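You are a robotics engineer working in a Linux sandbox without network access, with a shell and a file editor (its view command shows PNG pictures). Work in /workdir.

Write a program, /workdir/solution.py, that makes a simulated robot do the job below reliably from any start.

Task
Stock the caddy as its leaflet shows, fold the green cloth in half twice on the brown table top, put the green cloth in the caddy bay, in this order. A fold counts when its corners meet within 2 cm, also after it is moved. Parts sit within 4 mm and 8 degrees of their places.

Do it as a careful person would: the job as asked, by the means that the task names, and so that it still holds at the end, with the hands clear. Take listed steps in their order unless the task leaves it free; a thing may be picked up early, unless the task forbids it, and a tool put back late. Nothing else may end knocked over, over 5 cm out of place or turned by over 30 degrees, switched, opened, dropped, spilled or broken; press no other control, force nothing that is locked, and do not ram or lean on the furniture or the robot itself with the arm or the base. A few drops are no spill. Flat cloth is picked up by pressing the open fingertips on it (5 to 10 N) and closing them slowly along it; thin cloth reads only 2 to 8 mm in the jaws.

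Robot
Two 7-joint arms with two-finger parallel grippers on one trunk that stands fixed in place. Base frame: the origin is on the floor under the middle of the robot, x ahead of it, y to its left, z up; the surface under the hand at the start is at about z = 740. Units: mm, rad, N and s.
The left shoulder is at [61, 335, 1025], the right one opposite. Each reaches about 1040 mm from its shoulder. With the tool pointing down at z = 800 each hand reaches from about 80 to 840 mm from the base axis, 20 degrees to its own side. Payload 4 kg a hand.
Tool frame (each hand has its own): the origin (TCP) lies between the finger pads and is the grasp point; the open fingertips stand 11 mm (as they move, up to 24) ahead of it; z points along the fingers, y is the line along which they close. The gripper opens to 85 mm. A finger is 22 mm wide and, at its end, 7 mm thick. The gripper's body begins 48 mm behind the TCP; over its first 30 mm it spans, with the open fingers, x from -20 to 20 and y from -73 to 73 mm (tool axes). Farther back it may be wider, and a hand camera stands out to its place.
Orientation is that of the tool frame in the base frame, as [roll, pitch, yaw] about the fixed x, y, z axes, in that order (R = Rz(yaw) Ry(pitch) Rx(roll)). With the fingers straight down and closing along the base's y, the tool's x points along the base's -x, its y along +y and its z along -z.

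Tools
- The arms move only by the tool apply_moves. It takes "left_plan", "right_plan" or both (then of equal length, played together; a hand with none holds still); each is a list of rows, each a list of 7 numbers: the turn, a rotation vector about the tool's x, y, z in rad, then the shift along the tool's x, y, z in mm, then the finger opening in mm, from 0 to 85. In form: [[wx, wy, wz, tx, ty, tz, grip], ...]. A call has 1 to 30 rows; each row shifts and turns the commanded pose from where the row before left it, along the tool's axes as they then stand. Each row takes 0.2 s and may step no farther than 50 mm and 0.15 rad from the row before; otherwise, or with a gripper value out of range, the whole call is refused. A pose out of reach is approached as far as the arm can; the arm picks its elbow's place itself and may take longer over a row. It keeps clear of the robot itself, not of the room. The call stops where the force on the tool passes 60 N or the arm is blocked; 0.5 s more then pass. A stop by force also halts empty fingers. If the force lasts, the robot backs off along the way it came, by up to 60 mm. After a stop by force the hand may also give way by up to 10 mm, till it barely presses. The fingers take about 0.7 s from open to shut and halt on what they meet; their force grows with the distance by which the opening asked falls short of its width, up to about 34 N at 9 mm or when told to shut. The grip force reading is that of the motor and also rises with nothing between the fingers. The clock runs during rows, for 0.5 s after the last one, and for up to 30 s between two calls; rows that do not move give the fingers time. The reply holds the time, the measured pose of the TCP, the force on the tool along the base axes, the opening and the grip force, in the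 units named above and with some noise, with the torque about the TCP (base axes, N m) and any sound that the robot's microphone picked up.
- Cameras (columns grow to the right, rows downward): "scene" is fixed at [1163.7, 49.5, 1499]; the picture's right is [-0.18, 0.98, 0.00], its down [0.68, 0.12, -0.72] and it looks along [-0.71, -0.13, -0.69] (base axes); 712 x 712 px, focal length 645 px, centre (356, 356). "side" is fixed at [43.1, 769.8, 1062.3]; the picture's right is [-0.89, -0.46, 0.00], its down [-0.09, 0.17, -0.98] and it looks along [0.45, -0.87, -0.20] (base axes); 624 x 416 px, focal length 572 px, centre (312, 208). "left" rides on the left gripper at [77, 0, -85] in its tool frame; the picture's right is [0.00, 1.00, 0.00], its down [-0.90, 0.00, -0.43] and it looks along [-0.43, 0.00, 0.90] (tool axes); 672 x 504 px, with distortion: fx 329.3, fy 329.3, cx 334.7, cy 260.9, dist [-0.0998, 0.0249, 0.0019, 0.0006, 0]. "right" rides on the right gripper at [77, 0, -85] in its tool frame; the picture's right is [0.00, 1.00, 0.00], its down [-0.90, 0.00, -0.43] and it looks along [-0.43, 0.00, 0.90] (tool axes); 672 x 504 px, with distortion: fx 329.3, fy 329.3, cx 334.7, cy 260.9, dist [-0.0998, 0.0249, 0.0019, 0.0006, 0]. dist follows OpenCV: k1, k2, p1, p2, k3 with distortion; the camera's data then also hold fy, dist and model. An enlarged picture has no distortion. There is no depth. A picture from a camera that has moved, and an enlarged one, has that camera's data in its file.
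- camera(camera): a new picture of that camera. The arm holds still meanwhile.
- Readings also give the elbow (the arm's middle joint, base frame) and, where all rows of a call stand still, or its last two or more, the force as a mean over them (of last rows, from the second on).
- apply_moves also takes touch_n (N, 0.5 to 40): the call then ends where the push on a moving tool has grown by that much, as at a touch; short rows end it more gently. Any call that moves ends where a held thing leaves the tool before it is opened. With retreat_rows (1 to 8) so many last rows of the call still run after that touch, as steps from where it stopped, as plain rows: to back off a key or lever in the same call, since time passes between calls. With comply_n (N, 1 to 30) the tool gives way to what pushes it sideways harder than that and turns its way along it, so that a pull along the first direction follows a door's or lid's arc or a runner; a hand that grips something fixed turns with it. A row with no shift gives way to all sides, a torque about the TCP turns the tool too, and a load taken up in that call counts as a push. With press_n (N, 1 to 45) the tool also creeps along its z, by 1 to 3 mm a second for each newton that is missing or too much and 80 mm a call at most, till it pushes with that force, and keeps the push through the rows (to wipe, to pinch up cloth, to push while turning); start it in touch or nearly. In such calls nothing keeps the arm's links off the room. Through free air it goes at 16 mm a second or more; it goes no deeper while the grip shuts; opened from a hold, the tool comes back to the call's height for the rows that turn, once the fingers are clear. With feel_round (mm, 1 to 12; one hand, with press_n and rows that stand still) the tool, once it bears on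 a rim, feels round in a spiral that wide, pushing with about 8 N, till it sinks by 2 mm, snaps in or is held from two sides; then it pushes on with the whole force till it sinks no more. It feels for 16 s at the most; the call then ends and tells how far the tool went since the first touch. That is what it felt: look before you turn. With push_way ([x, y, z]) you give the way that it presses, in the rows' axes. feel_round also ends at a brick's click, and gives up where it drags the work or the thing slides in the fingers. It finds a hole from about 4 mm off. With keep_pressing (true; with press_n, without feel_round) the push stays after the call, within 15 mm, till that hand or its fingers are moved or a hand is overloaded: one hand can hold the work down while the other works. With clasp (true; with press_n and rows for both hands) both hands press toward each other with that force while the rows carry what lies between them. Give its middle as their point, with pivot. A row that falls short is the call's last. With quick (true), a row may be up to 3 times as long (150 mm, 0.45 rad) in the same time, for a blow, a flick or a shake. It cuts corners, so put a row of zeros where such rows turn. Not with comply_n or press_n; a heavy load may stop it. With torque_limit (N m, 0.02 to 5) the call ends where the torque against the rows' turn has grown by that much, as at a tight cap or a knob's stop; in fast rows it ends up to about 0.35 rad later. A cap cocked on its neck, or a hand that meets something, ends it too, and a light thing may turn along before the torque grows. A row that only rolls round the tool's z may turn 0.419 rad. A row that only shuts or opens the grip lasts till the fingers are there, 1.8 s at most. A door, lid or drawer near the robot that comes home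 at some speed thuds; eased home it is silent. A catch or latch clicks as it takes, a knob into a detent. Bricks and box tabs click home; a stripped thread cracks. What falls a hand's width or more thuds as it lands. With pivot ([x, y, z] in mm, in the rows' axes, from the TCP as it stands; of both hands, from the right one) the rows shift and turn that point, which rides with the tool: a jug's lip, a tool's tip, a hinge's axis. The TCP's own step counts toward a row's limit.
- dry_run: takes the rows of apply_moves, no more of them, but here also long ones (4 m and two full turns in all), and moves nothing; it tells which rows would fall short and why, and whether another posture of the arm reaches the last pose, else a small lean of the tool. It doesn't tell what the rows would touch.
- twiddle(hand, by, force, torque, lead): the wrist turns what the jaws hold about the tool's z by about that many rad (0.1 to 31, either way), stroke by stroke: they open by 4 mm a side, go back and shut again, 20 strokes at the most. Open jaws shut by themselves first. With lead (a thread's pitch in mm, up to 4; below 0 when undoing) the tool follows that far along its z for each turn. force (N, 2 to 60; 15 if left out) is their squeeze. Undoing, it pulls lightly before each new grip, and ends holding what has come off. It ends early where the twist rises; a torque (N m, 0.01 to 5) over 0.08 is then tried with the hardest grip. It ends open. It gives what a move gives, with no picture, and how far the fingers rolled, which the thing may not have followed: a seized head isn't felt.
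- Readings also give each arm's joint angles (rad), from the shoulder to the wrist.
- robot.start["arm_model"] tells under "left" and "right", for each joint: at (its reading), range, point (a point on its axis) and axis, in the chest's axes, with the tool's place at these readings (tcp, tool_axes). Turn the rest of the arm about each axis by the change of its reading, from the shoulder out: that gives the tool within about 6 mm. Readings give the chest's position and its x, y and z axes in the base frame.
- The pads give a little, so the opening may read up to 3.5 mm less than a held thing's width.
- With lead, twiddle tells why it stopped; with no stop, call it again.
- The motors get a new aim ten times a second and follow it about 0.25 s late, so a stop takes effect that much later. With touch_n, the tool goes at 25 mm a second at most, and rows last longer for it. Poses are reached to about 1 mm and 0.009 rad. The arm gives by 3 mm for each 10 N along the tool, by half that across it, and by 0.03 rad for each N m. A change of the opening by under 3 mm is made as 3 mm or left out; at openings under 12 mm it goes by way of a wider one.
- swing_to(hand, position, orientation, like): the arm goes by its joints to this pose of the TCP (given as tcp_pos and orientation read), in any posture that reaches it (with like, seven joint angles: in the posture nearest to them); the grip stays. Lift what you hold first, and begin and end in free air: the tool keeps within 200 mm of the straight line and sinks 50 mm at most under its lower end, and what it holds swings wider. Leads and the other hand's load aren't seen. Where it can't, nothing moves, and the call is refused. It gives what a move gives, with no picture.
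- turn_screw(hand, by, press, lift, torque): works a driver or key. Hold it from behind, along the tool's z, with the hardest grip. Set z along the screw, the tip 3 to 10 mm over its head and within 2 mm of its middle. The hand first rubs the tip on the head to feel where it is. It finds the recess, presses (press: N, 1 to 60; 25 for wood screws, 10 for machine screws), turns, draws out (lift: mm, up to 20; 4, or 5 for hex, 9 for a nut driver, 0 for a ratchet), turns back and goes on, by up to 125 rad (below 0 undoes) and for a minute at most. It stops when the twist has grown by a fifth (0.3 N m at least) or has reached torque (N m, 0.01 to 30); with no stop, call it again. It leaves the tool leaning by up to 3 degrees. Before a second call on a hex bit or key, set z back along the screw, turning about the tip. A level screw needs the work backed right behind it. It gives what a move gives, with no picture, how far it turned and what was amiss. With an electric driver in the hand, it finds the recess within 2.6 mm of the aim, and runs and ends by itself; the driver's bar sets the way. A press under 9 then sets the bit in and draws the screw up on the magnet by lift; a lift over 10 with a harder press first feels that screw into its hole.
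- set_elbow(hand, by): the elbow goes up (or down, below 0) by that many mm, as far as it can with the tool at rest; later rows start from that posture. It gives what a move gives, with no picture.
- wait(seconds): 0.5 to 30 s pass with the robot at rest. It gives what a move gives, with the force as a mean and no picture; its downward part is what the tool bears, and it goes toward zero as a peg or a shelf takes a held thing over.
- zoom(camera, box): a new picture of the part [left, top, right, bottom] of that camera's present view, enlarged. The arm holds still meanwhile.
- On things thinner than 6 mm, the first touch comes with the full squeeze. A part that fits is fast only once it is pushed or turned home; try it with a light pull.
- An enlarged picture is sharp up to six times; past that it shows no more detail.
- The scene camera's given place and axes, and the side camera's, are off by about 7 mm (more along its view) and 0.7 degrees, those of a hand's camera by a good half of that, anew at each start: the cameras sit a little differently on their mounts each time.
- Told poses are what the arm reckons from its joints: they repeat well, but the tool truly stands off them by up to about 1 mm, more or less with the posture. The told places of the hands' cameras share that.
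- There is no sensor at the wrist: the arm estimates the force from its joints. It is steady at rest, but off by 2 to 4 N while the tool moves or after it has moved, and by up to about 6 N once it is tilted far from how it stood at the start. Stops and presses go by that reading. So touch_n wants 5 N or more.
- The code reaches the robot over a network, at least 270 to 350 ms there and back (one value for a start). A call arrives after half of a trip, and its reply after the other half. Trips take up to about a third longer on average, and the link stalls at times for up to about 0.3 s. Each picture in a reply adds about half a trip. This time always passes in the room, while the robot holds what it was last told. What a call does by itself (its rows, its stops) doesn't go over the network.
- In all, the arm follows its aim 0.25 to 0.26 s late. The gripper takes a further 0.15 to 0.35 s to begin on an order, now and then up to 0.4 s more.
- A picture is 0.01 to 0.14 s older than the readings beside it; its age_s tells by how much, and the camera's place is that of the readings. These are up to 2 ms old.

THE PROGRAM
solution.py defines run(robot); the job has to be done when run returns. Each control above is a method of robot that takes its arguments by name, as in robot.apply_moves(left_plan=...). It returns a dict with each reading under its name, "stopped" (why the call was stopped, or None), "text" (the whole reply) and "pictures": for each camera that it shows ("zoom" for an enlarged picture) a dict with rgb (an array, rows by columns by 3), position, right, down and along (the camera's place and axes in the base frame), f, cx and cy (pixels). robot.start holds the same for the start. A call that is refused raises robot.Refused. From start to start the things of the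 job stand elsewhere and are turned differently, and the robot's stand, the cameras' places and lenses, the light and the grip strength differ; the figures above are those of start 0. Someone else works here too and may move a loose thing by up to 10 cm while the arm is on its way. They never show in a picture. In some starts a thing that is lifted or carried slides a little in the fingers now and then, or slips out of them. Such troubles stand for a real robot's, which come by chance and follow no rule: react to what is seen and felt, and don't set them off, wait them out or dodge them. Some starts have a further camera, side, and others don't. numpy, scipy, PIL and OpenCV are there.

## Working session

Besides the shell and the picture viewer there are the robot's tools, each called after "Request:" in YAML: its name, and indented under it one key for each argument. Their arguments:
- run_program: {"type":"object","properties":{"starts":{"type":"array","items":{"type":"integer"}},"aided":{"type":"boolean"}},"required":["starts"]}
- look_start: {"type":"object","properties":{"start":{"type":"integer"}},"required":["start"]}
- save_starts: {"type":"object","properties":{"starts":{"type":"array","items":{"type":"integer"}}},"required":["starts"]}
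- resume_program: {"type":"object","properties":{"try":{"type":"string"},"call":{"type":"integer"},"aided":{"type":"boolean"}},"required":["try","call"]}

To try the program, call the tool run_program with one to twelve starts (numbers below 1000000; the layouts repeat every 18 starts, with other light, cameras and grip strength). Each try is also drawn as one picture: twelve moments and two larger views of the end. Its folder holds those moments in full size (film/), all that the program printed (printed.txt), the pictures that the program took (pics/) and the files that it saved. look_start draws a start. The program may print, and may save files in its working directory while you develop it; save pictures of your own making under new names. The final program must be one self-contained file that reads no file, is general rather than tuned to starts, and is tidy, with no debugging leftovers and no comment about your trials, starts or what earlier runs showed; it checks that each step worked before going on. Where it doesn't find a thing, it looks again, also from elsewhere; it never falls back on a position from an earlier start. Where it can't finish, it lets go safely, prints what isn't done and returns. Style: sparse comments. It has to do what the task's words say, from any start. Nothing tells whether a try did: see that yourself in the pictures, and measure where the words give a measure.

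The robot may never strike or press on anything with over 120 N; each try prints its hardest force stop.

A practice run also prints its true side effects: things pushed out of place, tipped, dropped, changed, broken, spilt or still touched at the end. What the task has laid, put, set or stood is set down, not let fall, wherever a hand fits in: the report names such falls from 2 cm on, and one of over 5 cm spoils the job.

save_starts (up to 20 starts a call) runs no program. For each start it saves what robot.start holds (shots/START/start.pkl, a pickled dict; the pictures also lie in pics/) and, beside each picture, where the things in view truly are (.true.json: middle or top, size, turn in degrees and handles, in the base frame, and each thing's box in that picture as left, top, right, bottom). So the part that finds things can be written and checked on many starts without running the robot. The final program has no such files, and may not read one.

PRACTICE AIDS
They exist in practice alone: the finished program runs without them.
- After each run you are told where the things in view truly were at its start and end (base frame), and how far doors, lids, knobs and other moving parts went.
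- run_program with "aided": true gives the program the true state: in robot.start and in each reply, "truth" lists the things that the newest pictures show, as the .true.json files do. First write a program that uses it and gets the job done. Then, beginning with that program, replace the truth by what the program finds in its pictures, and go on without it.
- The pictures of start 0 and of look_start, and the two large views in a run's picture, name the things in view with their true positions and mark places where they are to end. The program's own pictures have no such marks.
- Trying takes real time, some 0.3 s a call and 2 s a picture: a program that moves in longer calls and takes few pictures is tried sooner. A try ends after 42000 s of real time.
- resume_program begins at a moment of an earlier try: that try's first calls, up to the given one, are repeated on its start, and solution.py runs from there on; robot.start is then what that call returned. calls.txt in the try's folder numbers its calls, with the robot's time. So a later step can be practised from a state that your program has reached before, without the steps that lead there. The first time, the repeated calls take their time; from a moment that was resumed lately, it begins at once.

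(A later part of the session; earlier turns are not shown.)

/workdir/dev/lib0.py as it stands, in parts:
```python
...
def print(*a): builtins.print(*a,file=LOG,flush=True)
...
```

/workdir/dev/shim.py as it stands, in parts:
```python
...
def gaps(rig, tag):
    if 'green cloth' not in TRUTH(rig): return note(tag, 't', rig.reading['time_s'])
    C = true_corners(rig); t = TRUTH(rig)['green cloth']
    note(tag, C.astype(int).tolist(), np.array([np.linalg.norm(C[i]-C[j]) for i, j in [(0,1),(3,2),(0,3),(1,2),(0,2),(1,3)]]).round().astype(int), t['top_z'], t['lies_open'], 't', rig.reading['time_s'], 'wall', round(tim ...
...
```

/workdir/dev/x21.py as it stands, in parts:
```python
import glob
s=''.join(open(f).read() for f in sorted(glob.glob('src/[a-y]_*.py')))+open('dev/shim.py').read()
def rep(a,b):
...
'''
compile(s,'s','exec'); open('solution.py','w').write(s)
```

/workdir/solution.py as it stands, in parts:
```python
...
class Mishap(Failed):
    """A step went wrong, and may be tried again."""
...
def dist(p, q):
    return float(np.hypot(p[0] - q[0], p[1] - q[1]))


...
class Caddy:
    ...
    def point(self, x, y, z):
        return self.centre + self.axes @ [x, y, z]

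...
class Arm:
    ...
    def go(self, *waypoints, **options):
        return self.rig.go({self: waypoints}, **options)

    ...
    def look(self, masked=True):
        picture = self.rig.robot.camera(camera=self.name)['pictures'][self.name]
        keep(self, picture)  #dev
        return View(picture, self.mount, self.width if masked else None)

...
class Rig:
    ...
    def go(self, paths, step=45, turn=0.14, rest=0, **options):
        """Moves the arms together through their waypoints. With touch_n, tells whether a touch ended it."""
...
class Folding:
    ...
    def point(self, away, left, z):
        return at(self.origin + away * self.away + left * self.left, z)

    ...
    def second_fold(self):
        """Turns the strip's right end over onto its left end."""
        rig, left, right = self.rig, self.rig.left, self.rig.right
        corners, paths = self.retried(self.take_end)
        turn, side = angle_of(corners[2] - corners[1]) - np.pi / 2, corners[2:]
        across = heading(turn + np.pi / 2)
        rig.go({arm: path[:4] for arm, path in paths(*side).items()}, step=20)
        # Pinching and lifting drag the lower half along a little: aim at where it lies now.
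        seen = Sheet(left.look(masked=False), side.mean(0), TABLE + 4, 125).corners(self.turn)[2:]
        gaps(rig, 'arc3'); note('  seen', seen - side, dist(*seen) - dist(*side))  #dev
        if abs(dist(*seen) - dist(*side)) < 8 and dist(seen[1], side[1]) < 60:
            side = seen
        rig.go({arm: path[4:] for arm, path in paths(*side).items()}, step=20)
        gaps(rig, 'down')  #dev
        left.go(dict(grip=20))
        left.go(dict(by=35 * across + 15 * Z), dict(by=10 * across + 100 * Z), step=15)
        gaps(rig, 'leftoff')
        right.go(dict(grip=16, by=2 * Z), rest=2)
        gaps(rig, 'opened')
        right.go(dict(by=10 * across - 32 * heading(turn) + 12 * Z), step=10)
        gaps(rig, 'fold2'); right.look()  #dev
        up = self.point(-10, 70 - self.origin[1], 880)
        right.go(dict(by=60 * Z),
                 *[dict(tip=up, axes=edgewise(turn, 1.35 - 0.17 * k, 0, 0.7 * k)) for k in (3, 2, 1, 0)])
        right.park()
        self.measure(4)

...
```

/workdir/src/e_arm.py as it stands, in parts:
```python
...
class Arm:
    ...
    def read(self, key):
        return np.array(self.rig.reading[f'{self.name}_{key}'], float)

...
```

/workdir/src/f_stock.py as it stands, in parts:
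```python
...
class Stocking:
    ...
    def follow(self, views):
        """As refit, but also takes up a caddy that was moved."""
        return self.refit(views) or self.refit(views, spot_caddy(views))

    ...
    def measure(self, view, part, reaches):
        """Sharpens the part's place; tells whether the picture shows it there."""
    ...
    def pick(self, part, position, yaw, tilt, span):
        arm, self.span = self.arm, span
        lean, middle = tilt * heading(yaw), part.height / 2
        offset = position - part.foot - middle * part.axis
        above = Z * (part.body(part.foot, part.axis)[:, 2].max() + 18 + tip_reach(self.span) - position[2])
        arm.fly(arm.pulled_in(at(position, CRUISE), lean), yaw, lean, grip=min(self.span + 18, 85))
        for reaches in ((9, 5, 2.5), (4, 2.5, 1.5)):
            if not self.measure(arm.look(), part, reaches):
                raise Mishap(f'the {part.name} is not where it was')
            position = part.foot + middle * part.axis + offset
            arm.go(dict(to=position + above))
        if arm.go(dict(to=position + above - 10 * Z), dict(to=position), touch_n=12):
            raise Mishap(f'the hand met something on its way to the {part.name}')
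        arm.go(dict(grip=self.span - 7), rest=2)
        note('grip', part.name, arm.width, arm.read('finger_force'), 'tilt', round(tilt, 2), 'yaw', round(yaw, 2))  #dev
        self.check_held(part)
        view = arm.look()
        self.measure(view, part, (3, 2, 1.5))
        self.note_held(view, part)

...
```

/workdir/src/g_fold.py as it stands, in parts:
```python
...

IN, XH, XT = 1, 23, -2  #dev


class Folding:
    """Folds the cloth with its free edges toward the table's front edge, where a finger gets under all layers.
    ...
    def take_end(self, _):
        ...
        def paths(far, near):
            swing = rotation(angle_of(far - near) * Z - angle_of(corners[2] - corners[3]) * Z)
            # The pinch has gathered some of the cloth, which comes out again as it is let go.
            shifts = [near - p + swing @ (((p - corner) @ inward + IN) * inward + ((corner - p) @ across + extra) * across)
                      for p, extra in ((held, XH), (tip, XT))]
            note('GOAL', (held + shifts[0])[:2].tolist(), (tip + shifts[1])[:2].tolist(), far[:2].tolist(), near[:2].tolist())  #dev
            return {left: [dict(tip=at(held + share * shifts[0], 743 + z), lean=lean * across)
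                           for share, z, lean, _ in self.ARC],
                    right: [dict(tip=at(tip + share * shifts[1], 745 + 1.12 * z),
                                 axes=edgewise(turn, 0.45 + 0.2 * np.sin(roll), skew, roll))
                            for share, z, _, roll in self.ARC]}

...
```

```bash
cd /workdir; cat dev/t102.py; sed -n 86,128p src/f_stock.py
```

```text
# would follow() on the pick's first picture be safe?
import sys,re,ast,time; sys.path.insert(0,'dev')
from data import *
from multiprocessing import Pool
g=src(); g['note']=lambda *a:None; globals().update(g)
def job(r):
    L=open(r+'/log.txt').read().splitlines(); K=kept(r[5:]); out=[]
    js=[int(re.search(r'pic (\d+)',b)[1]) for a,b in zip(L,L[1:]) if a.startswith('  grasp merit') and 'measure' in b and 'pic' in b]
    for j in js:
        k=K[j]; v=View(k['pic'],k['mount'],k['width']); T=k['truth']; c=T['blue caddy']; turn=np.radians(c['yaw']+90)
        st=Stocking.__new__(Stocking); st.parts=leaflet_parts()
        for p in st.parts:
            if p.name in T: p.foot=np.array(T[p.name]['centre'])-Z*p.height/2
        row=[]
        for sh in ((0,0),(70,10),(-70,-10),(30,0)):
            st.caddy=Caddy(*(np.array(c['centre'][:2])+sh),turn); old=st.caddy
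            ok=st.follow([v]); e=dist(st.caddy.point(-127,0,0),Caddy(*c['centre'][:2],turn).point(-127,0,0))
            row.append('none' if not ok else 'ok' if e<5 else 'stay' if dist(st.caddy.centre,old.centre)<8 else 'FALSE%.0f'%e)
        out.append((r[5:],j,row))
    return out
if __name__=='__main__':
    from collections import Counter
    O=sum(Pool(2).map(job,sorted(sum((glob.glob(f'runs/{a}_*') for a in sys.argv[1:]),[]))),[])
    for k in range(4): print(Counter(o[2][k] for o in O))
    for o in O:
        if any(x.startswith('F') for x in o[2]): print(o)
                return
        raise Failed('the caddy was not found again')

    def spot_parts(self, views):
        """Notes where the pictures show the parts that are still loose; gives those."""
        poses = {part: spot_part(views, part, self.caddy) for part in self.parts if not part.seated}
        for part, pose in poses.items():
            part.foot, part.axis = pose or (part.foot, part.axis)
            told(self.rig, part, pose and pose[0], f'spot {pose and pose[1]}')  #dev
        return [part for part, pose in poses.items() if pose]

    def find(self, part):
        """Looks for the part where it was last seen, and then over the rest of the table."""
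        places = [self.caddy.centre + offset for offset in (150 * Y, 0, 330 * Y, -200 * Y)]
        for place in places if part.foot is None else [part.foot, *places]:
            views = self.views_round(place)
            if not self.follow(views):
                self.find_caddy()
            if part in self.spot_parts(views):
                return
        raise Failed(f'the {part.name} was not found')

    def posts(self, but):
        """What stands on the table and on the caddy."""
        posts = [(self.caddy.point(*Caddy.PEG, 0), 8, Caddy.PEG_TOP)]
        for part in self.parts:
            if part is not but and part.foot is not None:
                top = part.body(part.foot, part.axis)[:, 2].max()
                posts += [(part.foot + k * part.height * part.axis, part.radius, top) for k in (0, 0.5, 1)]
        return posts

    def room(self, part, position, yaw, lean, grip):
        """How much room the hand has in this pose."""
        points = position + hand_points(grip) @ attitude(yaw, lean).T
        own, outside = self.caddy.own(points), self.caddy.outside(points)
        inside = np.min([own[:, 0] - Caddy.BAY[0], Caddy.BAY[1] - own[:, 0], Caddy.BAY[2] - abs(own[:, 1])], 0)
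        above = 2 * (own[:, 2] - np.where(own[:, 0] < Caddy.BAY[0] - 8, Caddy.BLOCK, Caddy.RIM))
        # The leaflet may stand right behind a far part, leaning back.
        behind = max(part.body(part.foot, part.axis, 8)[:, 0].max(), self.caddy.centre[0] + Caddy.HALF[0] + 20)
        return min(clearance(points, self.posts(part)), np.max([outside, inside, above], 0).min(),
                   (behind + 0.4 * (points[:, 2] - TABLE) - points[:, 0]).min())

    def ready(self, part):
```

```bash
cd /workdir; python3 - <<'E'
s=open('src/g_fold.py').read()
def rep(a,b):
    global s
    assert s.count(a)==1,a; s=s.replace(a,b)
rep("IN, XH, XT = 1, 23, -2  #dev\n\n\n","")
rep("""            shifts = [near - p + swing @ (((p - corner) @ inward + IN) * inward + ((corner - p) @ across + extra) * across)
                      for p, extra in ((held, XH), (tip, XT))]
""","""            mirrored = [p - corner - 2 * ((p - corner) @ across) * across + inward + extra * across
                        for p, extra in ((held, 23), (tip, -2))]
            shifts = [near + swing @ offset - p for p, offset in zip((held, tip), mirrored)]
""")
open('src/g_fold.py','w').write(s)
import numpy as np
r=np.random.default_rng(0); a=np.array([.3,np.sqrt(1-.09),0]); i=np.cross(a,[0,0,1]); p=r.normal(size=3)*50; c=r.normal(size=3)*50; p[2]=741;c[2]=744
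print(((p-c)@i+1)*i+((c-p)@a+23)*a, p-c-2*((p-c)@a)*a+i+23*a)
E
grep -n "at(held + share\|at(tip + share" src/g_fold.py
```

```text
[-2.84130672  4.49833715  0.        ] [-2.84130672  4.49833715 -3.        ]
251:            return {left: [dict(tip=at(held + share * shifts[0], 743 + z), lean=lean * across)
253:                    right: [dict(tip=at(tip + share * shifts[1], 745 + 1.12 * z),
```

```bash
cd /workdir; python3 - <<'E'
s=open('src/f_stock.py').read()
def rep(a,b):
    global s
    assert s.count(a)==1,a; s=s.replace(a,b)
rep("""        for reaches in ((9, 5, 2.5), (4, 2.5, 1.5)):
            if not self.measure(arm.look(), part, reaches):
                raise Mishap(f'the {part.name} is not where it was')
            position = part.foot + middle * part.axis + offset
            arm.go(dict(to=position + above))
""","""        view, seat = arm.look(), self.caddy.point(*part.seat)
        if self.follow([view]) and dist(self.caddy.point(*part.seat), seat) > 8:
            raise Mishap('the caddy is not where it was')
        for close in (False, True):
            if not self.measure(arm.look() if close else view, part, (4, 2.5, 1.5) if close else (9, 5, 2.5)):
                raise Mishap(f'the {part.name} is not where it was')
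            position = part.foot + middle * part.axis + offset
            arm.go(dict(to=position + above))
""")
open('src/f_stock.py','w').write(s)
E
cat > dev/x22.py <<'E'
import glob
s=''.join(open(f).read() for f in sorted(glob.glob('src/[a-y]_*.py')))+open('dev/shim.py').read()
def rep(a,b):
    global s
    assert s.count(a)==1,a; s=s.replace(a,b)
rep("        right.go(dict(grip=16, by=2 * Z), rest=2)\n","        gaps(rig, 'leftoff')\n        right.go(dict(grip=16, by=2 * Z), rest=2)\n        gaps(rig, 'opened')\n")
compile(s,'s','exec'); open('solution.py','w').write(s)
E
python3 dev/x22.py; python3 -m pyflakes solution.py; awk 'length>120 && !/#dev$/' src/*.py
```

```text
python3.13: No module named pyflakes
```

Request:
run_program:
  starts: [474,475,476,477,478,479,480,481,482,483,484,485]
  aided: true

```text
start 474: the program ran to its end; ended at 313 s after 143 calls; force stops 0; side effects: none; picture: runs/053_start474/film.png
truly, at the start (base frame, mm): blue caddy middle [521.0, -358.0, 773.0], turned -84.0 degrees; filler tub middle [379.0, -185.0, 761.0], turned -3.0 degrees; roller sleeve middle [668.0, -193.0, 778.0], turned 33.0 degrees; stain bottle middle [540.0, -196.0, 773.0], turned -97.0 degrees; green cloth middle [527.0, 93.0, 741.0], its own corners [[371.0, -101.0, 741.0], [676.0, -91.0, 741.0], [672.0, 273.0, 741.0], [368.0, 263.0, 741.0]], 100% lying open; brown table top top [680.0, 175.0, 740.0], turned -90.0 degrees; caddy bay top [556.0, -354.0, 746.0], turned -84.0 degrees; white mailer right inner wall middle [490.0, 337.0, 741.0], turned to 0.0 degrees (shut 90.0, open 0.0)
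truly, at the end (base frame, mm): blue caddy middle [521.0, -358.0, 773.0], turned -84.0 degrees; filler tub middle [388.0, -312.0, 767.0], turned -68.0 degrees; roller sleeve middle [395.0, -379.0, 800.0], turned -108.0 degrees; stain bottle middle [401.0, -435.0, 779.0], turned -17.0 degrees; green cloth middle [570.0, -360.0, 755.0], its own corners [[639.0, -267.0, 749.0], [632.0, -274.0, 752.0], [635.0, -270.0, 747.0], [632.0, -272.0, 749.0]], 25% lying open; brown table top top [680.0, 175.0, 740.0], turned -90.0 degrees; caddy bay top [556.0, -354.0, 746.0], turned -84.0 degrees; white mailer front wall middle [404.0, 520.0, 741.0], turned to 0.0 degrees (shut 90.0, open 0.0); white mailer right front ear middle [405.0, 410.0, 741.0], turned to -0.0 degrees (shut 90.0, open 0.0); white mailer middle [490.0, 520.0, 741.0], turned -90.0 degrees; white mailer right outer wall middle [490.0, 402.0, 741.0], turned to -0.0 degrees (shut 90.0, open 0.0); white mailer left front ear middle [405.0, 630.0, 741.0], turned to -0.0 degrees (shut 90.0, open 0.0); white mailer right wall top middle [490.0, 369.0, 741.0], turned to 0.0 degrees (shut 90.0, open 0.0); white mailer right inner wall middle [490.0, 337.0, 741.0], turned to 0.0 degrees (shut 90.0, open 0.0); white mailer left outer wall middle [490.0, 638.0, 741.0], turned to -0.0 degrees (shut 90.0, open 0.0); white mailer back wall middle [576.0, 520.0, 741.0], turned to -0.0 degrees (shut 90.0, open 0.0)
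truly, parts that move: white mailer right inner wall turns from 90 (shut) to 0 (open) degrees: 0 at the start, 0 to 0 on the way, 0 at the end; white mailer front wall turns from 90 (shut) to 0 (open) degrees: 0 at the start, 0 to 0 on the way, 0 at the end; white mailer right front ear turns from 90 (shut) to 0 (open) degrees: -0 at the start, -0 to -0 on the way, -0 at the end; white mailer right outer wall turns from 90 (shut) to 0 (open) degrees: -0 at the start, -0 to -0 on the way, -0 at the end; white mailer left front ear turns from 90 (shut) to 0 (open) degrees: -0 at the start, -0 to -0 on the way, -0 at the end; white mailer right wall top turns from 90 (shut) to 0 (open) degrees: 0 at the start, 0 to 0 on the way, 0 at the end; white mailer left outer wall turns from 90 (shut) to 0 (open) degrees: -0 at the start, -0 to -0 on the way, -0 at the end; white mailer back wall turns from 90 (shut) to 0 (open) degrees: -0 at the start, -0 to -0 on the way, -0 at the end

start 475: the program ran to its end; ended at 297 s after 139 calls; force stops 0; side effects: none; picture: runs/053_start475/film.png
truly, at the start (base frame, mm): blue caddy middle [538.0, -224.0, 773.0], turned -89.0 degrees; filler tub middle [614.0, -35.0, 761.0], turned -85.0 degrees; roller sleeve middle [734.0, -25.0, 778.0], turned 23.0 degrees; stain bottle middle [514.0, -86.0, 773.0], turned -84.0 degrees; green cloth middle [544.0, 197.0, 741.0], its own corners [[389.0, 3.0, 741.0], [694.0, 13.0, 741.0], [690.0, 377.0, 741.0], [386.0, 368.0, 741.0]], 100% lying open; brown table top top [680.0, 325.0, 740.0], turned -90.0 degrees; caddy bay top [573.0, -223.0, 746.0], turned -89.0 degrees
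truly, at the end (base frame, mm): blue caddy middle [538.0, -224.0, 773.0], turned -89.0 degrees; filler tub middle [408.0, -167.0, 767.0], turned -137.0 degrees; roller sleeve middle [410.0, -233.0, 800.0], turned 24.0 degrees; stain bottle middle [412.0, -289.0, 779.0], turned -81.0 degrees; green cloth middle [585.0, -230.0, 756.0], its own corners [[667.0, -149.0, 749.0], [660.0, -154.0, 752.0], [661.0, -150.0, 747.0], [657.0, -152.0, 749.0]], 24% lying open; brown table top top [680.0, 325.0, 740.0], turned -90.0 degrees; caddy bay top [573.0, -223.0, 746.0], turned -89.0 degrees; white mailer right front ear middle [405.0, 560.0, 741.0], turned to -0.0 degrees (shut 90.0, open 0.0); white mailer right inner wall middle [490.0, 487.0, 741.0], turned to 0.0 degrees (shut 90.0, open 0.0); white mailer right wall top middle [490.0, 519.0, 741.0], turned to 0.0 degrees (shut 90.0, open 0.0); white mailer right outer wall middle [490.0, 552.0, 741.0], turned to -0.0 degrees (shut 90.0, open 0.0); white mailer front wall middle [404.0, 670.0, 741.0], turned to 0.0 degrees (shut 90.0, open 0.0); white mailer right back ear middle [574.0, 560.0, 741.0], turned to 0.0 degrees (shut 90.0, open 0.0); white mailer middle [490.0, 670.0, 741.0], turned -90.0 degrees; white mailer back wall middle [576.0, 670.0, 741.0], turned to -0.0 degrees (shut 90.0, open 0.0); white mailer right lid wing middle [661.0, 572.0, 741.0], turned to 0.0 degrees (shut 90.0, open 0.0)
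truly, parts that move: white mailer right front ear turns from 90 (shut) to 0 (open) degrees: -0 at the start, -0 to -0 on the way, -0 at the end; white mailer right inner wall turns from 90 (shut) to 0 (open) degrees: 0 at the start, 0 to 0 on the way, 0 at the end; white mailer right wall top turns from 90 (shut) to 0 (open) degrees: 0 at the start, 0 to 0 on the way, 0 at the end; white mailer right outer wall turns from 90 (shut) to 0 (open) degrees: -0 at the start, -0 to -0 on the way, -0 at the end; white mailer front wall turns from 90 (shut) to 0 (open) degrees: 0 at the start, 0 to 0 on the way, 0 at the end; white mailer right back ear turns from 90 (shut) to 0 (open) degrees: 0 at the start, 0 to 0 on the way, 0 at the end; white mailer back wall turns from 90 (shut) to 0 (open) degrees: -0 at the start, -0 to -0 on the way, -0 at the end; white mailer right lid wing turns from 90 (shut) to 0 (open) degrees: 0 at the start, 0 to 0 on the way, 0 at the end

start 476: the program ran to its end; ended at 389 s after 180 calls; force stops 0; side effects: none; picture: runs/053_start476/film.png
truly, at the start (base frame, mm): blue caddy middle [557.0, -333.0, 773.0], turned -90.0 degrees; filler tub middle [455.0, -171.0, 761.0], turned -71.0 degrees; roller sleeve middle [569.0, -161.0, 778.0], turned -18.0 degrees; stain bottle middle [690.0, -114.0, 773.0], turned -45.0 degrees; green cloth middle [534.0, 130.0, 741.0], its own corners [[397.0, -77.0, 741.0], [700.0, -40.0, 741.0], [663.0, 323.0, 741.0], [361.0, 286.0, 741.0]], 100% lying open; brown table top top [680.0, 225.0, 740.0], turned -90.0 degrees; caddy bay top [592.0, -333.0, 746.0], turned -90.0 degrees; white mailer right inner wall middle [490.0, 387.0, 741.0], turned to 0.0 degrees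 (shut 90.0, open 0.0)
truly, at the end (base frame, mm): blue caddy middle [557.0, -333.0, 773.0], turned -90.0 degrees; filler tub middle [430.0, -273.0, 767.0], turned -124.0 degrees; roller sleeve middle [429.0, -340.0, 800.0], turned -34.0 degrees; stain bottle middle [428.0, -396.0, 779.0], turned 22.0 degrees; green cloth middle [602.0, -340.0, 755.0], its own corners [[686.0, -258.0, 748.0], [679.0, -264.0, 752.0], [679.0, -262.0, 747.0], [674.0, -262.0, 749.0]], 24% lying open; brown table top top [680.0, 225.0, 740.0], turned -90.0 degrees; caddy bay top [592.0, -333.0, 746.0], turned -90.0 degrees; white mailer right front ear middle [405.0, 460.0, 741.0], turned to -0.0 degrees (shut 90.0, open 0.0); white mailer front wall middle [404.0, 570.0, 741.0], turned to 0.0 degrees (shut 90.0, open 0.0); white mailer right outer wall middle [490.0, 452.0, 741.0], turned to -0.0 degrees (shut 90.0, open 0.0); white mailer right wall top middle [490.0, 419.0, 741.0], turned to 0.0 degrees (shut 90.0, open 0.0); white mailer middle [490.0, 570.0, 741.0], turned -90.0 degrees; white mailer right inner wall middle [490.0, 387.0, 741.0], turned to 0.0 degrees (shut 90.0, open 0.0); white mailer right back ear middle [574.0, 460.0, 741.0], turned to 0.0 degrees (shut 90.0, open 0.0); white mailer left front ear middle [405.0, 680.0, 741.0], turned to -0.0 degrees (shut 90.0, open 0.0); white mailer back wall middle [576.0, 570.0, 741.0], turned to -0.0 degrees (shut 90.0, open 0.0)
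truly, parts that move: white mailer right inner wall turns from 90 (shut) to 0 (open) degrees: 0 at the start, 0 to 0 on the way, 0 at the end; white mailer right front ear turns from 90 (shut) to 0 (open) degrees: -0 at the start, -0 to -0 on the way, -0 at the end; white mailer front wall turns from 90 (shut) to 0 (open) degrees: 0 at the start, 0 to 0 on the way, 0 at the end; white mailer right outer wall turns from 90 (shut) to 0 (open) degrees: -0 at the start, -0 to -0 on the way, -0 at the end; white mailer right wall top turns from 90 (shut) to 0 (open) degrees: 0 at the start, 0 to 0 on the way, 0 at the end; white mailer right back ear turns from 90 (shut) to 0 (open) degrees: 0 at the start, 0 to 0 on the way, 0 at the end; white mailer left front ear turns from 90 (shut) to 0 (open) degrees: -0 at the start, -0 to -0 on the way, -0 at the end; white mailer back wall turns from 90 (shut) to 0 (open) degrees: -0 at the start, -0 to -0 on the way, -0 at the end

start 477: the program ran to its end; ended at 303 s after 139 calls; force stops 0; side effects: none; picture: runs/053_start477/film.png
truly, at the start (base frame, mm): blue caddy middle [604.0, -321.0, 773.0], turned -92.0 degrees; filler tub middle [782.0, -122.0, 761.0], turned 38.0 degrees; roller sleeve middle [479.0, -118.0, 778.0], turned 3.0 degrees; stain bottle middle [594.0, -118.0, 773.0], turned 131.0 degrees; green cloth middle [594.0, 123.0, 741.0], its own corners [[485.0, -100.0, 741.0], [780.0, -24.0, 741.0], [697.0, 331.0, 741.0], [402.0, 255.0, 741.0]], 100% lying open; brown table top top [730.0, 225.0, 740.0], turned -90.0 degrees; caddy bay top [639.0, -322.0, 746.0], turned -92.0 degrees; white mailer right inner wall middle [540.0, 387.0, 741.0], turned to 0.0 degrees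 (shut 90.0, open 0.0); white mailer right wall top middle [540.0, 419.0, 741.0], turned to 0.0 degrees (shut 90.0, open 0.0); white mailer right outer wall middle [540.0, 452.0, 741.0], turned to -0.0 degrees (shut 90.0, open 0.0)
truly, at the end (base frame, mm): blue caddy middle [603.0, -321.0, 773.0], turned -92.0 degrees; filler tub middle [478.0, -257.0, 767.0], turned -9.0 degrees; roller sleeve middle [475.0, -323.0, 800.0], turned -29.0 degrees; stain bottle middle [474.0, -379.0, 779.0], turned -155.0 degrees; green cloth middle [645.0, -330.0, 753.0], its own corners [[730.0, -248.0, 748.0], [724.0, -255.0, 751.0], [725.0, -251.0, 747.0], [718.0, -250.0, 748.0]], 26% lying open; brown table top top [730.0, 225.0, 740.0], turned -90.0 degrees; caddy bay top [638.0, -322.0, 746.0], turned -92.0 degrees; white mailer right front ear middle [455.0, 460.0, 741.0], turned to -0.0 degrees (shut 90.0, open 0.0); white mailer front wall middle [454.0, 570.0, 741.0], turned to 0.0 degrees (shut 90.0, open 0.0); white mailer right outer wall middle [540.0, 452.0, 741.0], turned to -0.0 degrees (shut 90.0, open 0.0); white mailer right wall top middle [540.0, 419.0, 741.0], turned to 0.0 degrees (shut 90.0, open 0.0); white mailer middle [540.0, 570.0, 741.0], turned -90.0 degrees; white mailer right inner wall middle [540.0, 387.0, 741.0], turned to 0.0 degrees (shut 90.0, open 0.0); white mailer left front ear middle [455.0, 680.0, 741.0], turned to -0.0 degrees (shut 90.0, open 0.0); white mailer right back ear middle [625.0, 460.0, 741.0], turned to 0.0 degrees (shut 90.0, open 0.0); white mailer left outer wall middle [540.0, 688.0, 741.0], turned to -0.0 degrees (shut 90.0, open 0.0)
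truly, parts that move: white mailer right inner wall turns from 90 (shut) to 0 (open) degrees: 0 at the start, 0 to 0 on the way, 0 at the end; white mailer right wall top turns from 90 (shut) to 0 (open) degrees: 0 at the start, 0 to 0 on the way, 0 at the end; white mailer right outer wall turns from 90 (shut) to 0 (open) degrees: -0 at the start, -0 to -0 on the way, -0 at the end; white mailer right front ear turns from 90 (shut) to 0 (open) degrees: -0 at the start, -0 to -0 on the way, -0 at the end; white mailer front wall turns from 90 (shut) to 0 (open) degrees: 0 at the start, 0 to 0 on the way, 0 at the end; white mailer left front ear turns from 90 (shut) to 0 (open) degrees: -0 at the start, -0 to -0 on the way, -0 at the end; white mailer right back ear turns from 90 (shut) to 0 (open) degrees: 0 at the start, 0 to 0 on the way, 0 at the end; white mailer back wall turns from 90 (shut) to 0 (open) degrees: -0 at the start, -0 to -0 on the way, -0 at the end

start 478: the program ran to its end; ended at 311 s after 139 calls; force stops 0; side effects: none; picture: runs/053_start478/film.png
truly, at the start (base frame, mm): blue caddy middle [553.0, -318.0, 773.0], turned -89.0 degrees; filler tub middle [372.0, -129.0, 761.0], turned 5.0 degrees; roller sleeve middle [582.0, -113.0, 778.0], turned -75.0 degrees; stain bottle middle [433.0, -138.0, 773.0], turned -106.0 degrees; green cloth middle [544.0, 156.0, 741.0], its own corners [[371.0, -24.0, 741.0], [676.0, -41.0, 741.0], [705.0, 323.0, 741.0], [400.0, 340.0, 741.0]], 100% lying open; brown table top top [680.0, 225.0, 740.0], turned -90.0 degrees; caddy bay top [588.0, -318.0, 746.0], turned -89.0 degrees; white mailer right inner wall middle [490.0, 387.0, 741.0], turned to 0.0 degrees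 (shut 90.0, open 0.0); white mailer right wall top middle [490.0, 419.0, 741.0], turned to 0.0 degrees (shut 90.0, open 0.0); leaflet middle [871.0, -110.0, 873.0], turned -82.0 degrees; white mailer right outer wall middle [490.0, 452.0, 741.0], turned to -0.0 degrees (shut 90.0, open 0.0); white mailer right back ear middle [574.0, 460.0, 741.0], turned to 0.0 degrees (shut 90.0, open 0.0); white mailer right front ear middle [405.0, 460.0, 741.0], turned to -0.0 degrees (shut 90.0, open 0.0)
truly, at the end (base frame, mm): blue caddy middle [553.0, -318.0, 773.0], turned -89.0 degrees; filler tub middle [425.0, -261.0, 767.0], turned -47.0 degrees; roller sleeve middle [425.0, -327.0, 800.0], turned -104.0 degrees; stain bottle middle [426.0, -384.0, 779.0], turned -44.0 degrees; green cloth middle [594.0, -316.0, 751.0], its own corners [[683.0, -237.0, 750.0], [674.0, -244.0, 752.0], [679.0, -241.0, 747.0], [675.0, -240.0, 748.0]], 27% lying open; caddy bay top [588.0, -317.0, 746.0], turned -89.0 degrees; white mailer right front ear middle [405.0, 460.0, 741.0], turned to -0.0 degrees (shut 90.0, open 0.0); white mailer front wall middle [404.0, 570.0, 741.0], turned to 0.0 degrees (shut 90.0, open 0.0); white mailer right outer wall middle [490.0, 452.0, 741.0], turned to -0.0 degrees (shut 90.0, open 0.0); white mailer right wall top middle [490.0, 419.0, 741.0], turned to 0.0 degrees (shut 90.0, open 0.0); white mailer middle [490.0, 570.0, 741.0], turned -90.0 degrees; white mailer right inner wall middle [490.0, 387.0, 741.0], turned to 0.0 degrees (shut 90.0, open 0.0); white mailer right back ear middle [574.0, 460.0, 741.0], turned to 0.0 degrees (shut 90.0, open 0.0); white mailer left front ear middle [405.0, 680.0, 741.0], turned to -0.0 degrees (shut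 90.0, open 0.0); white mailer back wall middle [576.0, 570.0, 741.0], turned to -0.0 degrees (shut 90.0, open 0.0); white mailer left outer wall middle [490.0, 688.0, 741.0], turned to -0.0 degrees (shut 90.0, open 0.0)
truly, parts that move: white mailer right inner wall turns from 90 (shut) to 0 (open) degrees: 0 at the start, 0 to 0 on the way, 0 at the end; white mailer right wall top turns from 90 (shut) to 0 (open) degrees: 0 at the start, 0 to 0 on the way, 0 at the end; white mailer right outer wall turns from 90 (shut) to 0 (open) degrees: -0 at the start, -0 to -0 on the way, -0 at the end; white mailer right back ear turns from 90 (shut) to 0 (open) degrees: 0 at the start, 0 to 0 on the way, 0 at the end; white mailer right front ear turns from 90 (shut) to 0 (open) degrees: -0 at the start, -0 to -0 on the way, -0 at the end; white mailer front wall turns from 90 (shut) to 0 (open) degrees: 0 at the start, 0 to 0 on the way, 0 at the end; white mailer left front ear turns from 90 (shut) to 0 (open) degrees: -0 at the start, -0 to -0 on the way, -0 at the end; white mailer back wall turns from 90 (shut) to 0 (open) degrees: -0 at the start, -0 to -0 on the way, -0 at the end

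start 479: the program ran to its end; ended at 293 s after 139 calls; force stops 0; side effects: none; picture: runs/053_start479/film.png
truly, at the start (base frame, mm): blue caddy middle [550.0, -361.0, 773.0], turned -89.0 degrees; filler tub middle [467.0, -205.0, 761.0], turned -88.0 degrees; roller sleeve middle [606.0, -198.0, 778.0], turned -101.0 degrees; stain bottle middle [400.0, -214.0, 773.0], turned 140.0 degrees; green cloth middle [550.0, 95.0, 741.0], its own corners [[424.0, -119.0, 741.0], [724.0, -66.0, 741.0], [670.0, 294.0, 741.0], [369.0, 242.0, 741.0]], 100% lying open; brown table top top [680.0, 175.0, 740.0], turned -90.0 degrees; caddy bay top [585.0, -360.0, 746.0], turned -89.0 degrees
truly, at the end (base frame, mm): blue caddy middle [550.0, -361.0, 773.0], turned -89.0 degrees; filler tub middle [421.0, -303.0, 767.0], turned -155.0 degrees; roller sleeve middle [423.0, -370.0, 800.0], turned -115.0 degrees; stain bottle middle [423.0, -426.0, 779.0], turned -175.0 degrees; green cloth middle [593.0, -361.0, 751.0], its own corners [[684.0, -287.0, 750.0], [672.0, -289.0, 752.0], [681.0, -287.0, 747.0], [677.0, -287.0, 749.0]], 28% lying open; brown table top top [680.0, 175.0, 740.0], turned -90.0 degrees; caddy bay top [585.0, -360.0, 746.0], turned -89.0 degrees; white mailer front wall middle [404.0, 520.0, 741.0], turned to 0.0 degrees (shut 90.0, open 0.0); white mailer right front ear middle [405.0, 410.0, 741.0], turned to -0.0 degrees (shut 90.0, open 0.0); white mailer middle [490.0, 520.0, 741.0], turned -90.0 degrees; white mailer right outer wall middle [490.0, 402.0, 741.0], turned to -0.0 degrees (shut 90.0, open 0.0); white mailer left front ear middle [405.0, 630.0, 741.0], turned to -0.0 degrees (shut 90.0,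 open 0.0); white mailer right wall top middle [490.0, 369.0, 741.0], turned to 0.0 degrees (shut 90.0, open 0.0); white mailer right inner wall middle [490.0, 337.0, 741.0], turned to 0.0 degrees (shut 90.0, open 0.0); white mailer left outer wall middle [490.0, 638.0, 741.0], turned to -0.0 degrees (shut 90.0, open 0.0); white mailer back wall middle [576.0, 520.0, 741.0], turned to -0.0 degrees (shut 90.0, open 0.0)
truly, parts that move: white mailer front wall turns from 90 (shut) to 0 (open) degrees: 0 at the start, 0 to 0 on the way, 0 at the end; white mailer right front ear turns from 90 (shut) to 0 (open) degrees: -0 at the start, -0 to -0 on the way, -0 at the end; white mailer right outer wall turns from 90 (shut) to 0 (open) degrees: -0 at the start, -0 to -0 on the way, -0 at the end; white mailer left front ear turns from 90 (shut) to 0 (open) degrees: -0 at the start, -0 to -0 on the way, -0 at the end; white mailer right wall top turns from 90 (shut) to 0 (open) degrees: 0 at the start, 0 to 0 on the way, 0 at the end; white mailer right inner wall turns from 90 (shut) to 0 (open) degrees: 0 at the start, 0 to 0 on the way, 0 at the end; white mailer left outer wall turns from 90 (shut) to 0 (open) degrees: -0 at the start, -0 to -0 on the way, -0 at the end; white mailer back wall turns from 90 (shut) to 0 (open) degrees: -0 at the start, -0 to -0 on the way, -0 at the end

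start 480: the program ran to its end; ended at 323 s after 153 calls; force stops 0; side effects: none; picture: runs/053_start480/film.png
truly, at the start (base frame, mm): blue caddy middle [587.0, -319.0, 773.0], turned -94.0 degrees; filler tub middle [425.0, -130.0, 761.0], turned 13.0 degrees; roller sleeve middle [685.0, -116.0, 778.0], turned 152.0 degrees; stain bottle middle [605.0, -159.0, 773.0], turned -123.0 degrees; green cloth middle [539.0, 150.0, 741.0], its own corners [[426.0, -71.0, 741.0], [722.0, 0.0, 741.0], [646.0, 356.0, 741.0], [349.0, 286.0, 741.0]], 100% lying open; brown table top top [680.0, 225.0, 740.0], turned -90.0 degrees; caddy bay top [622.0, -321.0, 746.0], turned -94.0 degrees; white mailer right inner wall middle [490.0, 387.0, 741.0], turned to 0.0 degrees (shut 90.0, open 0.0); white mailer right wall top middle [490.0, 419.0, 741.0], turned to 0.0 degrees (shut 90.0, open 0.0); white mailer right outer wall middle [490.0, 452.0, 741.0], turned to -0.0 degrees (shut 90.0, open 0.0); white mailer right back ear middle [574.0, 460.0, 741.0], turned to 0.0 degrees (shut 90.0, open 0.0); white mailer right front ear middle [405.0, 460.0, 741.0], turned to -0.0 degrees (shut 90.0, open 0.0); white mailer right lid wing middle [661.0, 472.0, 741.0], turned to 0.0 degrees (shut 90.0, open 0.0)
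truly, at the end (base frame, mm): blue caddy middle [587.0, -319.0, 773.0], turned -94.0 degrees; filler tub middle [464.0, -251.0, 767.0], turned -50.0 degrees; roller sleeve middle [459.0, -316.0, 800.0], turned 134.0 degrees; stain bottle middle [456.0, -373.0, 779.0], turned -51.0 degrees; green cloth middle [629.0, -325.0, 751.0], its own corners [[721.0, -252.0, 750.0], [711.0, -257.0, 752.0], [719.0, -254.0, 747.0], [714.0, -254.0, 748.0]], 27% lying open; brown table top top [680.0, 225.0, 740.0], turned -90.0 degrees; caddy bay top [622.0, -321.0, 746.0], turned -94.0 degrees; white mailer right front ear middle [405.0, 460.0, 741.0], turned to -0.0 degrees (shut 90.0, open 0.0); white mailer front wall middle [404.0, 570.0, 741.0], turned to 0.0 degrees (shut 90.0, open 0.0); white mailer right outer wall middle [490.0, 452.0, 741.0], turned to -0.0 degrees (shut 90.0, open 0.0); white mailer right wall top middle [490.0, 419.0, 741.0], turned to 0.0 degrees (shut 90.0, open 0.0); white mailer middle [490.0, 570.0, 741.0], turned -90.0 degrees; white mailer right inner wall middle [490.0, 387.0, 741.0], turned to 0.0 degrees (shut 90.0, open 0.0); white mailer right back ear middle [574.0, 460.0, 741.0], turned to 0.0 degrees (shut 90.0, open 0.0); white mailer left front ear middle [405.0, 680.0, 741.0], turned to -0.0 degrees (shut 90.0, open 0.0); white mailer back wall middle [576.0, 570.0, 741.0], turned to -0.0 degrees (shut 90.0, open 0.0)
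truly, parts that move: white mailer right inner wall turns from 90 (shut) to 0 (open) degrees: 0 at the start, 0 to 0 on the way, 0 at the end; white mailer right wall top turns from 90 (shut) to 0 (open) degrees: 0 at the start, 0 to 0 on the way, 0 at the end; white mailer right outer wall turns from 90 (shut) to 0 (open) degrees: -0 at the start, -0 to -0 on the way, -0 at the end; white mailer right back ear turns from 90 (shut) to 0 (open) degrees: 0 at the start, 0 to 0 on the way, 0 at the end; white mailer right front ear turns from 90 (shut) to 0 (open) degrees: -0 at the start, -0 to -0 on the way, -0 at the end; white mailer right lid wing turns from 90 (shut) to 0 (open) degrees: 0 at the start, 0 to 0 on the way, 0 at the end; white mailer front wall turns from 90 (shut) to 0 (open) degrees: 0 at the start, 0 to 0 on the way, 0 at the end; white mailer left front ear turns from 90 (shut) to 0 (open) degrees: -0 at the start, -0 to -0 on the way, -0 at the end

start 481: the program ran to its end; ended at 299 s after 139 calls; force stops 0; side effects: none; picture: runs/053_start481/film.png
truly, at the start (base frame, mm): blue caddy middle [600.0, -366.0, 773.0], turned -93.0 degrees; filler tub middle [566.0, -213.0, 761.0], turned -97.0 degrees; roller sleeve middle [642.0, -174.0, 778.0], turned 138.0 degrees; stain bottle middle [476.0, -198.0, 773.0], turned 135.0 degrees; green cloth middle [586.0, 109.0, 741.0], its own corners [[454.0, -101.0, 741.0], [756.0, -57.0, 741.0], [711.0, 305.0, 741.0], [409.0, 261.0, 741.0]], 100% lying open; brown table top top [730.0, 175.0, 740.0], turned -90.0 degrees; caddy bay top [635.0, -368.0, 746.0], turned -93.0 degrees; white mailer right inner wall middle [540.0, 337.0, 741.0], turned to 0.0 degrees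 (shut 90.0, open 0.0); white mailer right wall top middle [540.0, 369.0, 741.0], turned to 0.0 degrees (shut 90.0, open 0.0); white mailer right outer wall middle [540.0, 402.0, 741.0], turned to -0.0 degrees (shut 90.0, open 0.0); white mailer right front ear middle [455.0, 410.0, 741.0], turned to -0.0 degrees (shut 90.0, open 0.0); white mailer right back ear middle [625.0, 410.0, 741.0], turned to 0.0 degrees (shut 90.0, open 0.0)
truly, at the end (base frame, mm): blue caddy middle [600.0, -366.0, 773.0], turned -93.0 degrees; filler tub middle [477.0, -299.0, 767.0], turned 163.0 degrees; roller sleeve middle [474.0, -366.0, 800.0], turned 121.0 degrees; stain bottle middle [470.0, -422.0, 779.0], turned -154.0 degrees; green cloth middle [654.0, -376.0, 756.0], its own corners [[734.0, -293.0, 749.0], [728.0, -300.0, 753.0], [733.0, -299.0, 747.0], [728.0, -298.0, 749.0]], 25% lying open; brown table top top [730.0, 175.0, 740.0], turned -90.0 degrees; caddy bay top [635.0, -368.0, 746.0], turned -93.0 degrees; white mailer front wall middle [454.0, 520.0, 741.0], turned to 0.0 degrees (shut 90.0, open 0.0); white mailer right front ear middle [455.0, 410.0, 741.0], turned to -0.0 degrees (shut 90.0, open 0.0); white mailer middle [540.0, 520.0, 741.0], turned -90.0 degrees; white mailer left front ear middle [455.0, 630.0, 741.0], turned to -0.0 degrees (shut 90.0, open 0.0); white mailer right outer wall middle [540.0, 402.0, 741.0], turned to -0.0 degrees (shut 90.0, open 0.0); white mailer right wall top middle [540.0, 369.0, 741.0], turned to 0.0 degrees (shut 90.0, open 0.0); white mailer right inner wall middle [540.0, 337.0, 741.0], turned to 0.0 degrees (shut 90.0, open 0.0); white mailer left outer wall middle [540.0, 638.0, 741.0], turned to -0.0 degrees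 (shut 90.0, open 0.0); white mailer left wall top middle [540.0, 671.0, 741.0], turned to 0.0 degrees (shut 90.0, open 0.0)
truly, parts that move: white mailer right inner wall turns from 90 (shut) to 0 (open) degrees: 0 at the start, 0 to 0 on the way, 0 at the end; white mailer right wall top turns from 90 (shut) to 0 (open) degrees: 0 at the start, 0 to 0 on the way, 0 at the end; white mailer right outer wall turns from 90 (shut) to 0 (open) degrees: -0 at the start, -0 to -0 on the way, -0 at the end; white mailer right front ear turns from 90 (shut) to 0 (open) degrees: -0 at the start, -0 to -0 on the way, -0 at the end; white mailer right back ear turns from 90 (shut) to 0 (open) degrees: 0 at the start, 0 to 0 on the way, 0 at the end; white mailer front wall turns from 90 (shut) to 0 (open) degrees: 0 at the start, 0 to 0 on the way, 0 at the end; white mailer left front ear turns from 90 (shut) to 0 (open) degrees: -0 at the start, -0 to -0 on the way, -0 at the end; white mailer left outer wall turns from 90 (shut) to 0 (open) degrees: -0 at the start, -0 to -0 on the way, -0 at the end

start 482: the program ran to its end; ended at 302 s after 139 calls; force stops 0; side effects: none; picture: runs/053_start482/film.png
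truly, at the start (base frame, mm): blue caddy middle [668.0, -265.0, 773.0], turned -90.0 degrees; filler tub middle [498.0, -110.0, 761.0], turned -163.0 degrees; roller sleeve middle [829.0, -106.0, 778.0], turned -6.0 degrees; stain bottle middle [622.0, -122.0, 773.0], turned 12.0 degrees; green cloth middle [609.0, 202.0, 741.0], its own corners [[465.0, 0.0, 741.0], [769.0, 27.0, 741.0], [745.0, 391.0, 741.0], [441.0, 364.0, 741.0]], 100% lying open; brown table top top [780.0, 275.0, 740.0], turned -90.0 degrees; caddy bay top [703.0, -266.0, 746.0], turned -90.0 degrees
truly, at the end (base frame, mm): blue caddy middle [668.0, -265.0, 773.0], turned -90.0 degrees; filler tub middle [540.0, -205.0, 767.0], turned 113.0 degrees; roller sleeve middle [540.0, -271.0, 800.0], turned -22.0 degrees; stain bottle middle [540.0, -328.0, 779.0], turned 5.0 degrees; green cloth middle [718.0, -276.0, 755.0], its own corners [[803.0, -194.0, 749.0], [794.0, -198.0, 752.0], [794.0, -196.0, 747.0], [791.0, -197.0, 749.0]], 25% lying open; brown table top top [780.0, 275.0, 740.0], turned -90.0 degrees; caddy bay top [703.0, -266.0, 746.0], turned -90.0 degrees; white mailer right front ear middle [505.0, 510.0, 741.0], turned to -0.0 degrees (shut 90.0, open 0.0); white mailer front wall middle [504.0, 620.0, 741.0], turned to 0.0 degrees (shut 90.0, open 0.0); white mailer right wall top middle [590.0, 469.0, 741.0], turned to 0.0 degrees (shut 90.0, open 0.0); white mailer right outer wall middle [590.0, 502.0, 741.0], turned to -0.0 degrees (shut 90.0, open 0.0); white mailer right inner wall middle [590.0, 437.0, 741.0], turned to 0.0 degrees (shut 90.0, open 0.0); white mailer middle [590.0, 620.0, 741.0], turned -90.0 degrees; white mailer left front ear middle [505.0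, 730.0, 741.0], turned to -0.0 degrees (shut 90.0, open 0.0); white mailer right back ear middle [674.0, 510.0, 741.0], turned to 0.0 degrees (shut 90.0, open 0.0); white mailer back wall middle [676.0, 620.0, 741.0], turned to -0.0 degrees (shut 90.0, open 0.0)
truly, parts that move: white mailer right front ear turns from 90 (shut) to 0 (open) degrees: -0 at the start, -0 to -0 on the way, -0 at the end; white mailer front wall turns from 90 (shut) to 0 (open) degrees: 0 at the start, 0 to 0 on the way, 0 at the end; white mailer right wall top turns from 90 (shut) to 0 (open) degrees: 0 at the start, 0 to 0 on the way, 0 at the end; white mailer right outer wall turns from 90 (shut) to 0 (open) degrees: -0 at the start, -0 to -0 on the way, -0 at the end; white mailer right inner wall turns from 90 (shut) to 0 (open) degrees: 0 at the start, 0 to 0 on the way, 0 at the end; white mailer left front ear turns from 90 (shut) to 0 (open) degrees: -0 at the start, -0 to -0 on the way, -0 at the end; white mailer right back ear turns from 90 (shut) to 0 (open) degrees: 0 at the start, 0 to 0 on the way, 0 at the end; white mailer back wall turns from 90 (shut) to 0 (open) degrees: -0 at the start, -0 to -0 on the way, -0 at the end

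start 483: the program ran to its end; ended at 319 s after 141 calls; force stops 0; side effects: none; picture: runs/053_start483/film.png
truly, at the start (base frame, mm): blue caddy middle [571.0, -253.0, 773.0], turned 90.0 degrees; filler tub middle [468.0, -81.0, 761.0], turned -104.0 degrees; roller sleeve middle [541.0, -69.0, 778.0], turned 39.0 degrees; stain bottle middle [703.0, -9.0, 774.0], turned -43.0 degrees; green cloth middle [593.0, 180.0, 741.0], its own corners [[430.0, -8.0, 741.0], [734.0, -10.0, 741.0], [745.0, 354.0, 741.0], [442.0, 357.0, 741.0]], 100% lying open; brown table top top [680.0, 275.0, 740.0], turned -90.0 degrees; caddy bay top [536.0, -253.0, 746.0], turned 90.0 degrees
truly, at the end (base frame, mm): blue caddy middle [571.0, -255.0, 773.0], turned 89.0 degrees; filler tub middle [697.0, -317.0, 767.0], turned 0.0 degrees; roller sleeve middle [699.0, -251.0, 800.0], turned 165.0 degrees; stain bottle middle [699.0, -195.0, 779.0], turned 145.0 degrees; green cloth middle [548.0, -263.0, 755.0], its own corners [[630.0, -179.0, 750.0], [624.0, -185.0, 752.0], [625.0, -184.0, 747.0], [620.0, -183.0, 748.0]], 25% lying open; brown table top top [680.0, 275.0, 740.0], turned -90.0 degrees; caddy bay top [536.0, -255.0, 746.0], turned 89.0 degrees; white mailer right front ear middle [405.0, 510.0, 741.0], turned to -0.0 degrees (shut 90.0, open 0.0); white mailer right wall top middle [490.0, 469.0, 741.0], turned to 0.0 degrees (shut 90.0, open 0.0); white mailer right outer wall middle [490.0, 502.0, 741.0], turned to -0.0 degrees (shut 90.0, open 0.0); white mailer right inner wall middle [490.0, 437.0, 741.0], turned to 0.0 degrees (shut 90.0, open 0.0); white mailer middle [490.0, 620.0, 741.0], turned -90.0 degrees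; white mailer right back ear middle [574.0, 510.0, 741.0], turned to 0.0 degrees (shut 90.0, open 0.0); white mailer back wall middle [576.0, 620.0, 741.0], turned to -0.0 degrees (shut 90.0, open 0.0); white mailer left outer wall middle [490.0, 738.0, 741.0], turned to -0.0 degrees (shut 90.0, open 0.0); white mailer right lid wing middle [661.0, 522.0, 741.0], turned to 0.0 degrees (shut 90.0, open 0.0)
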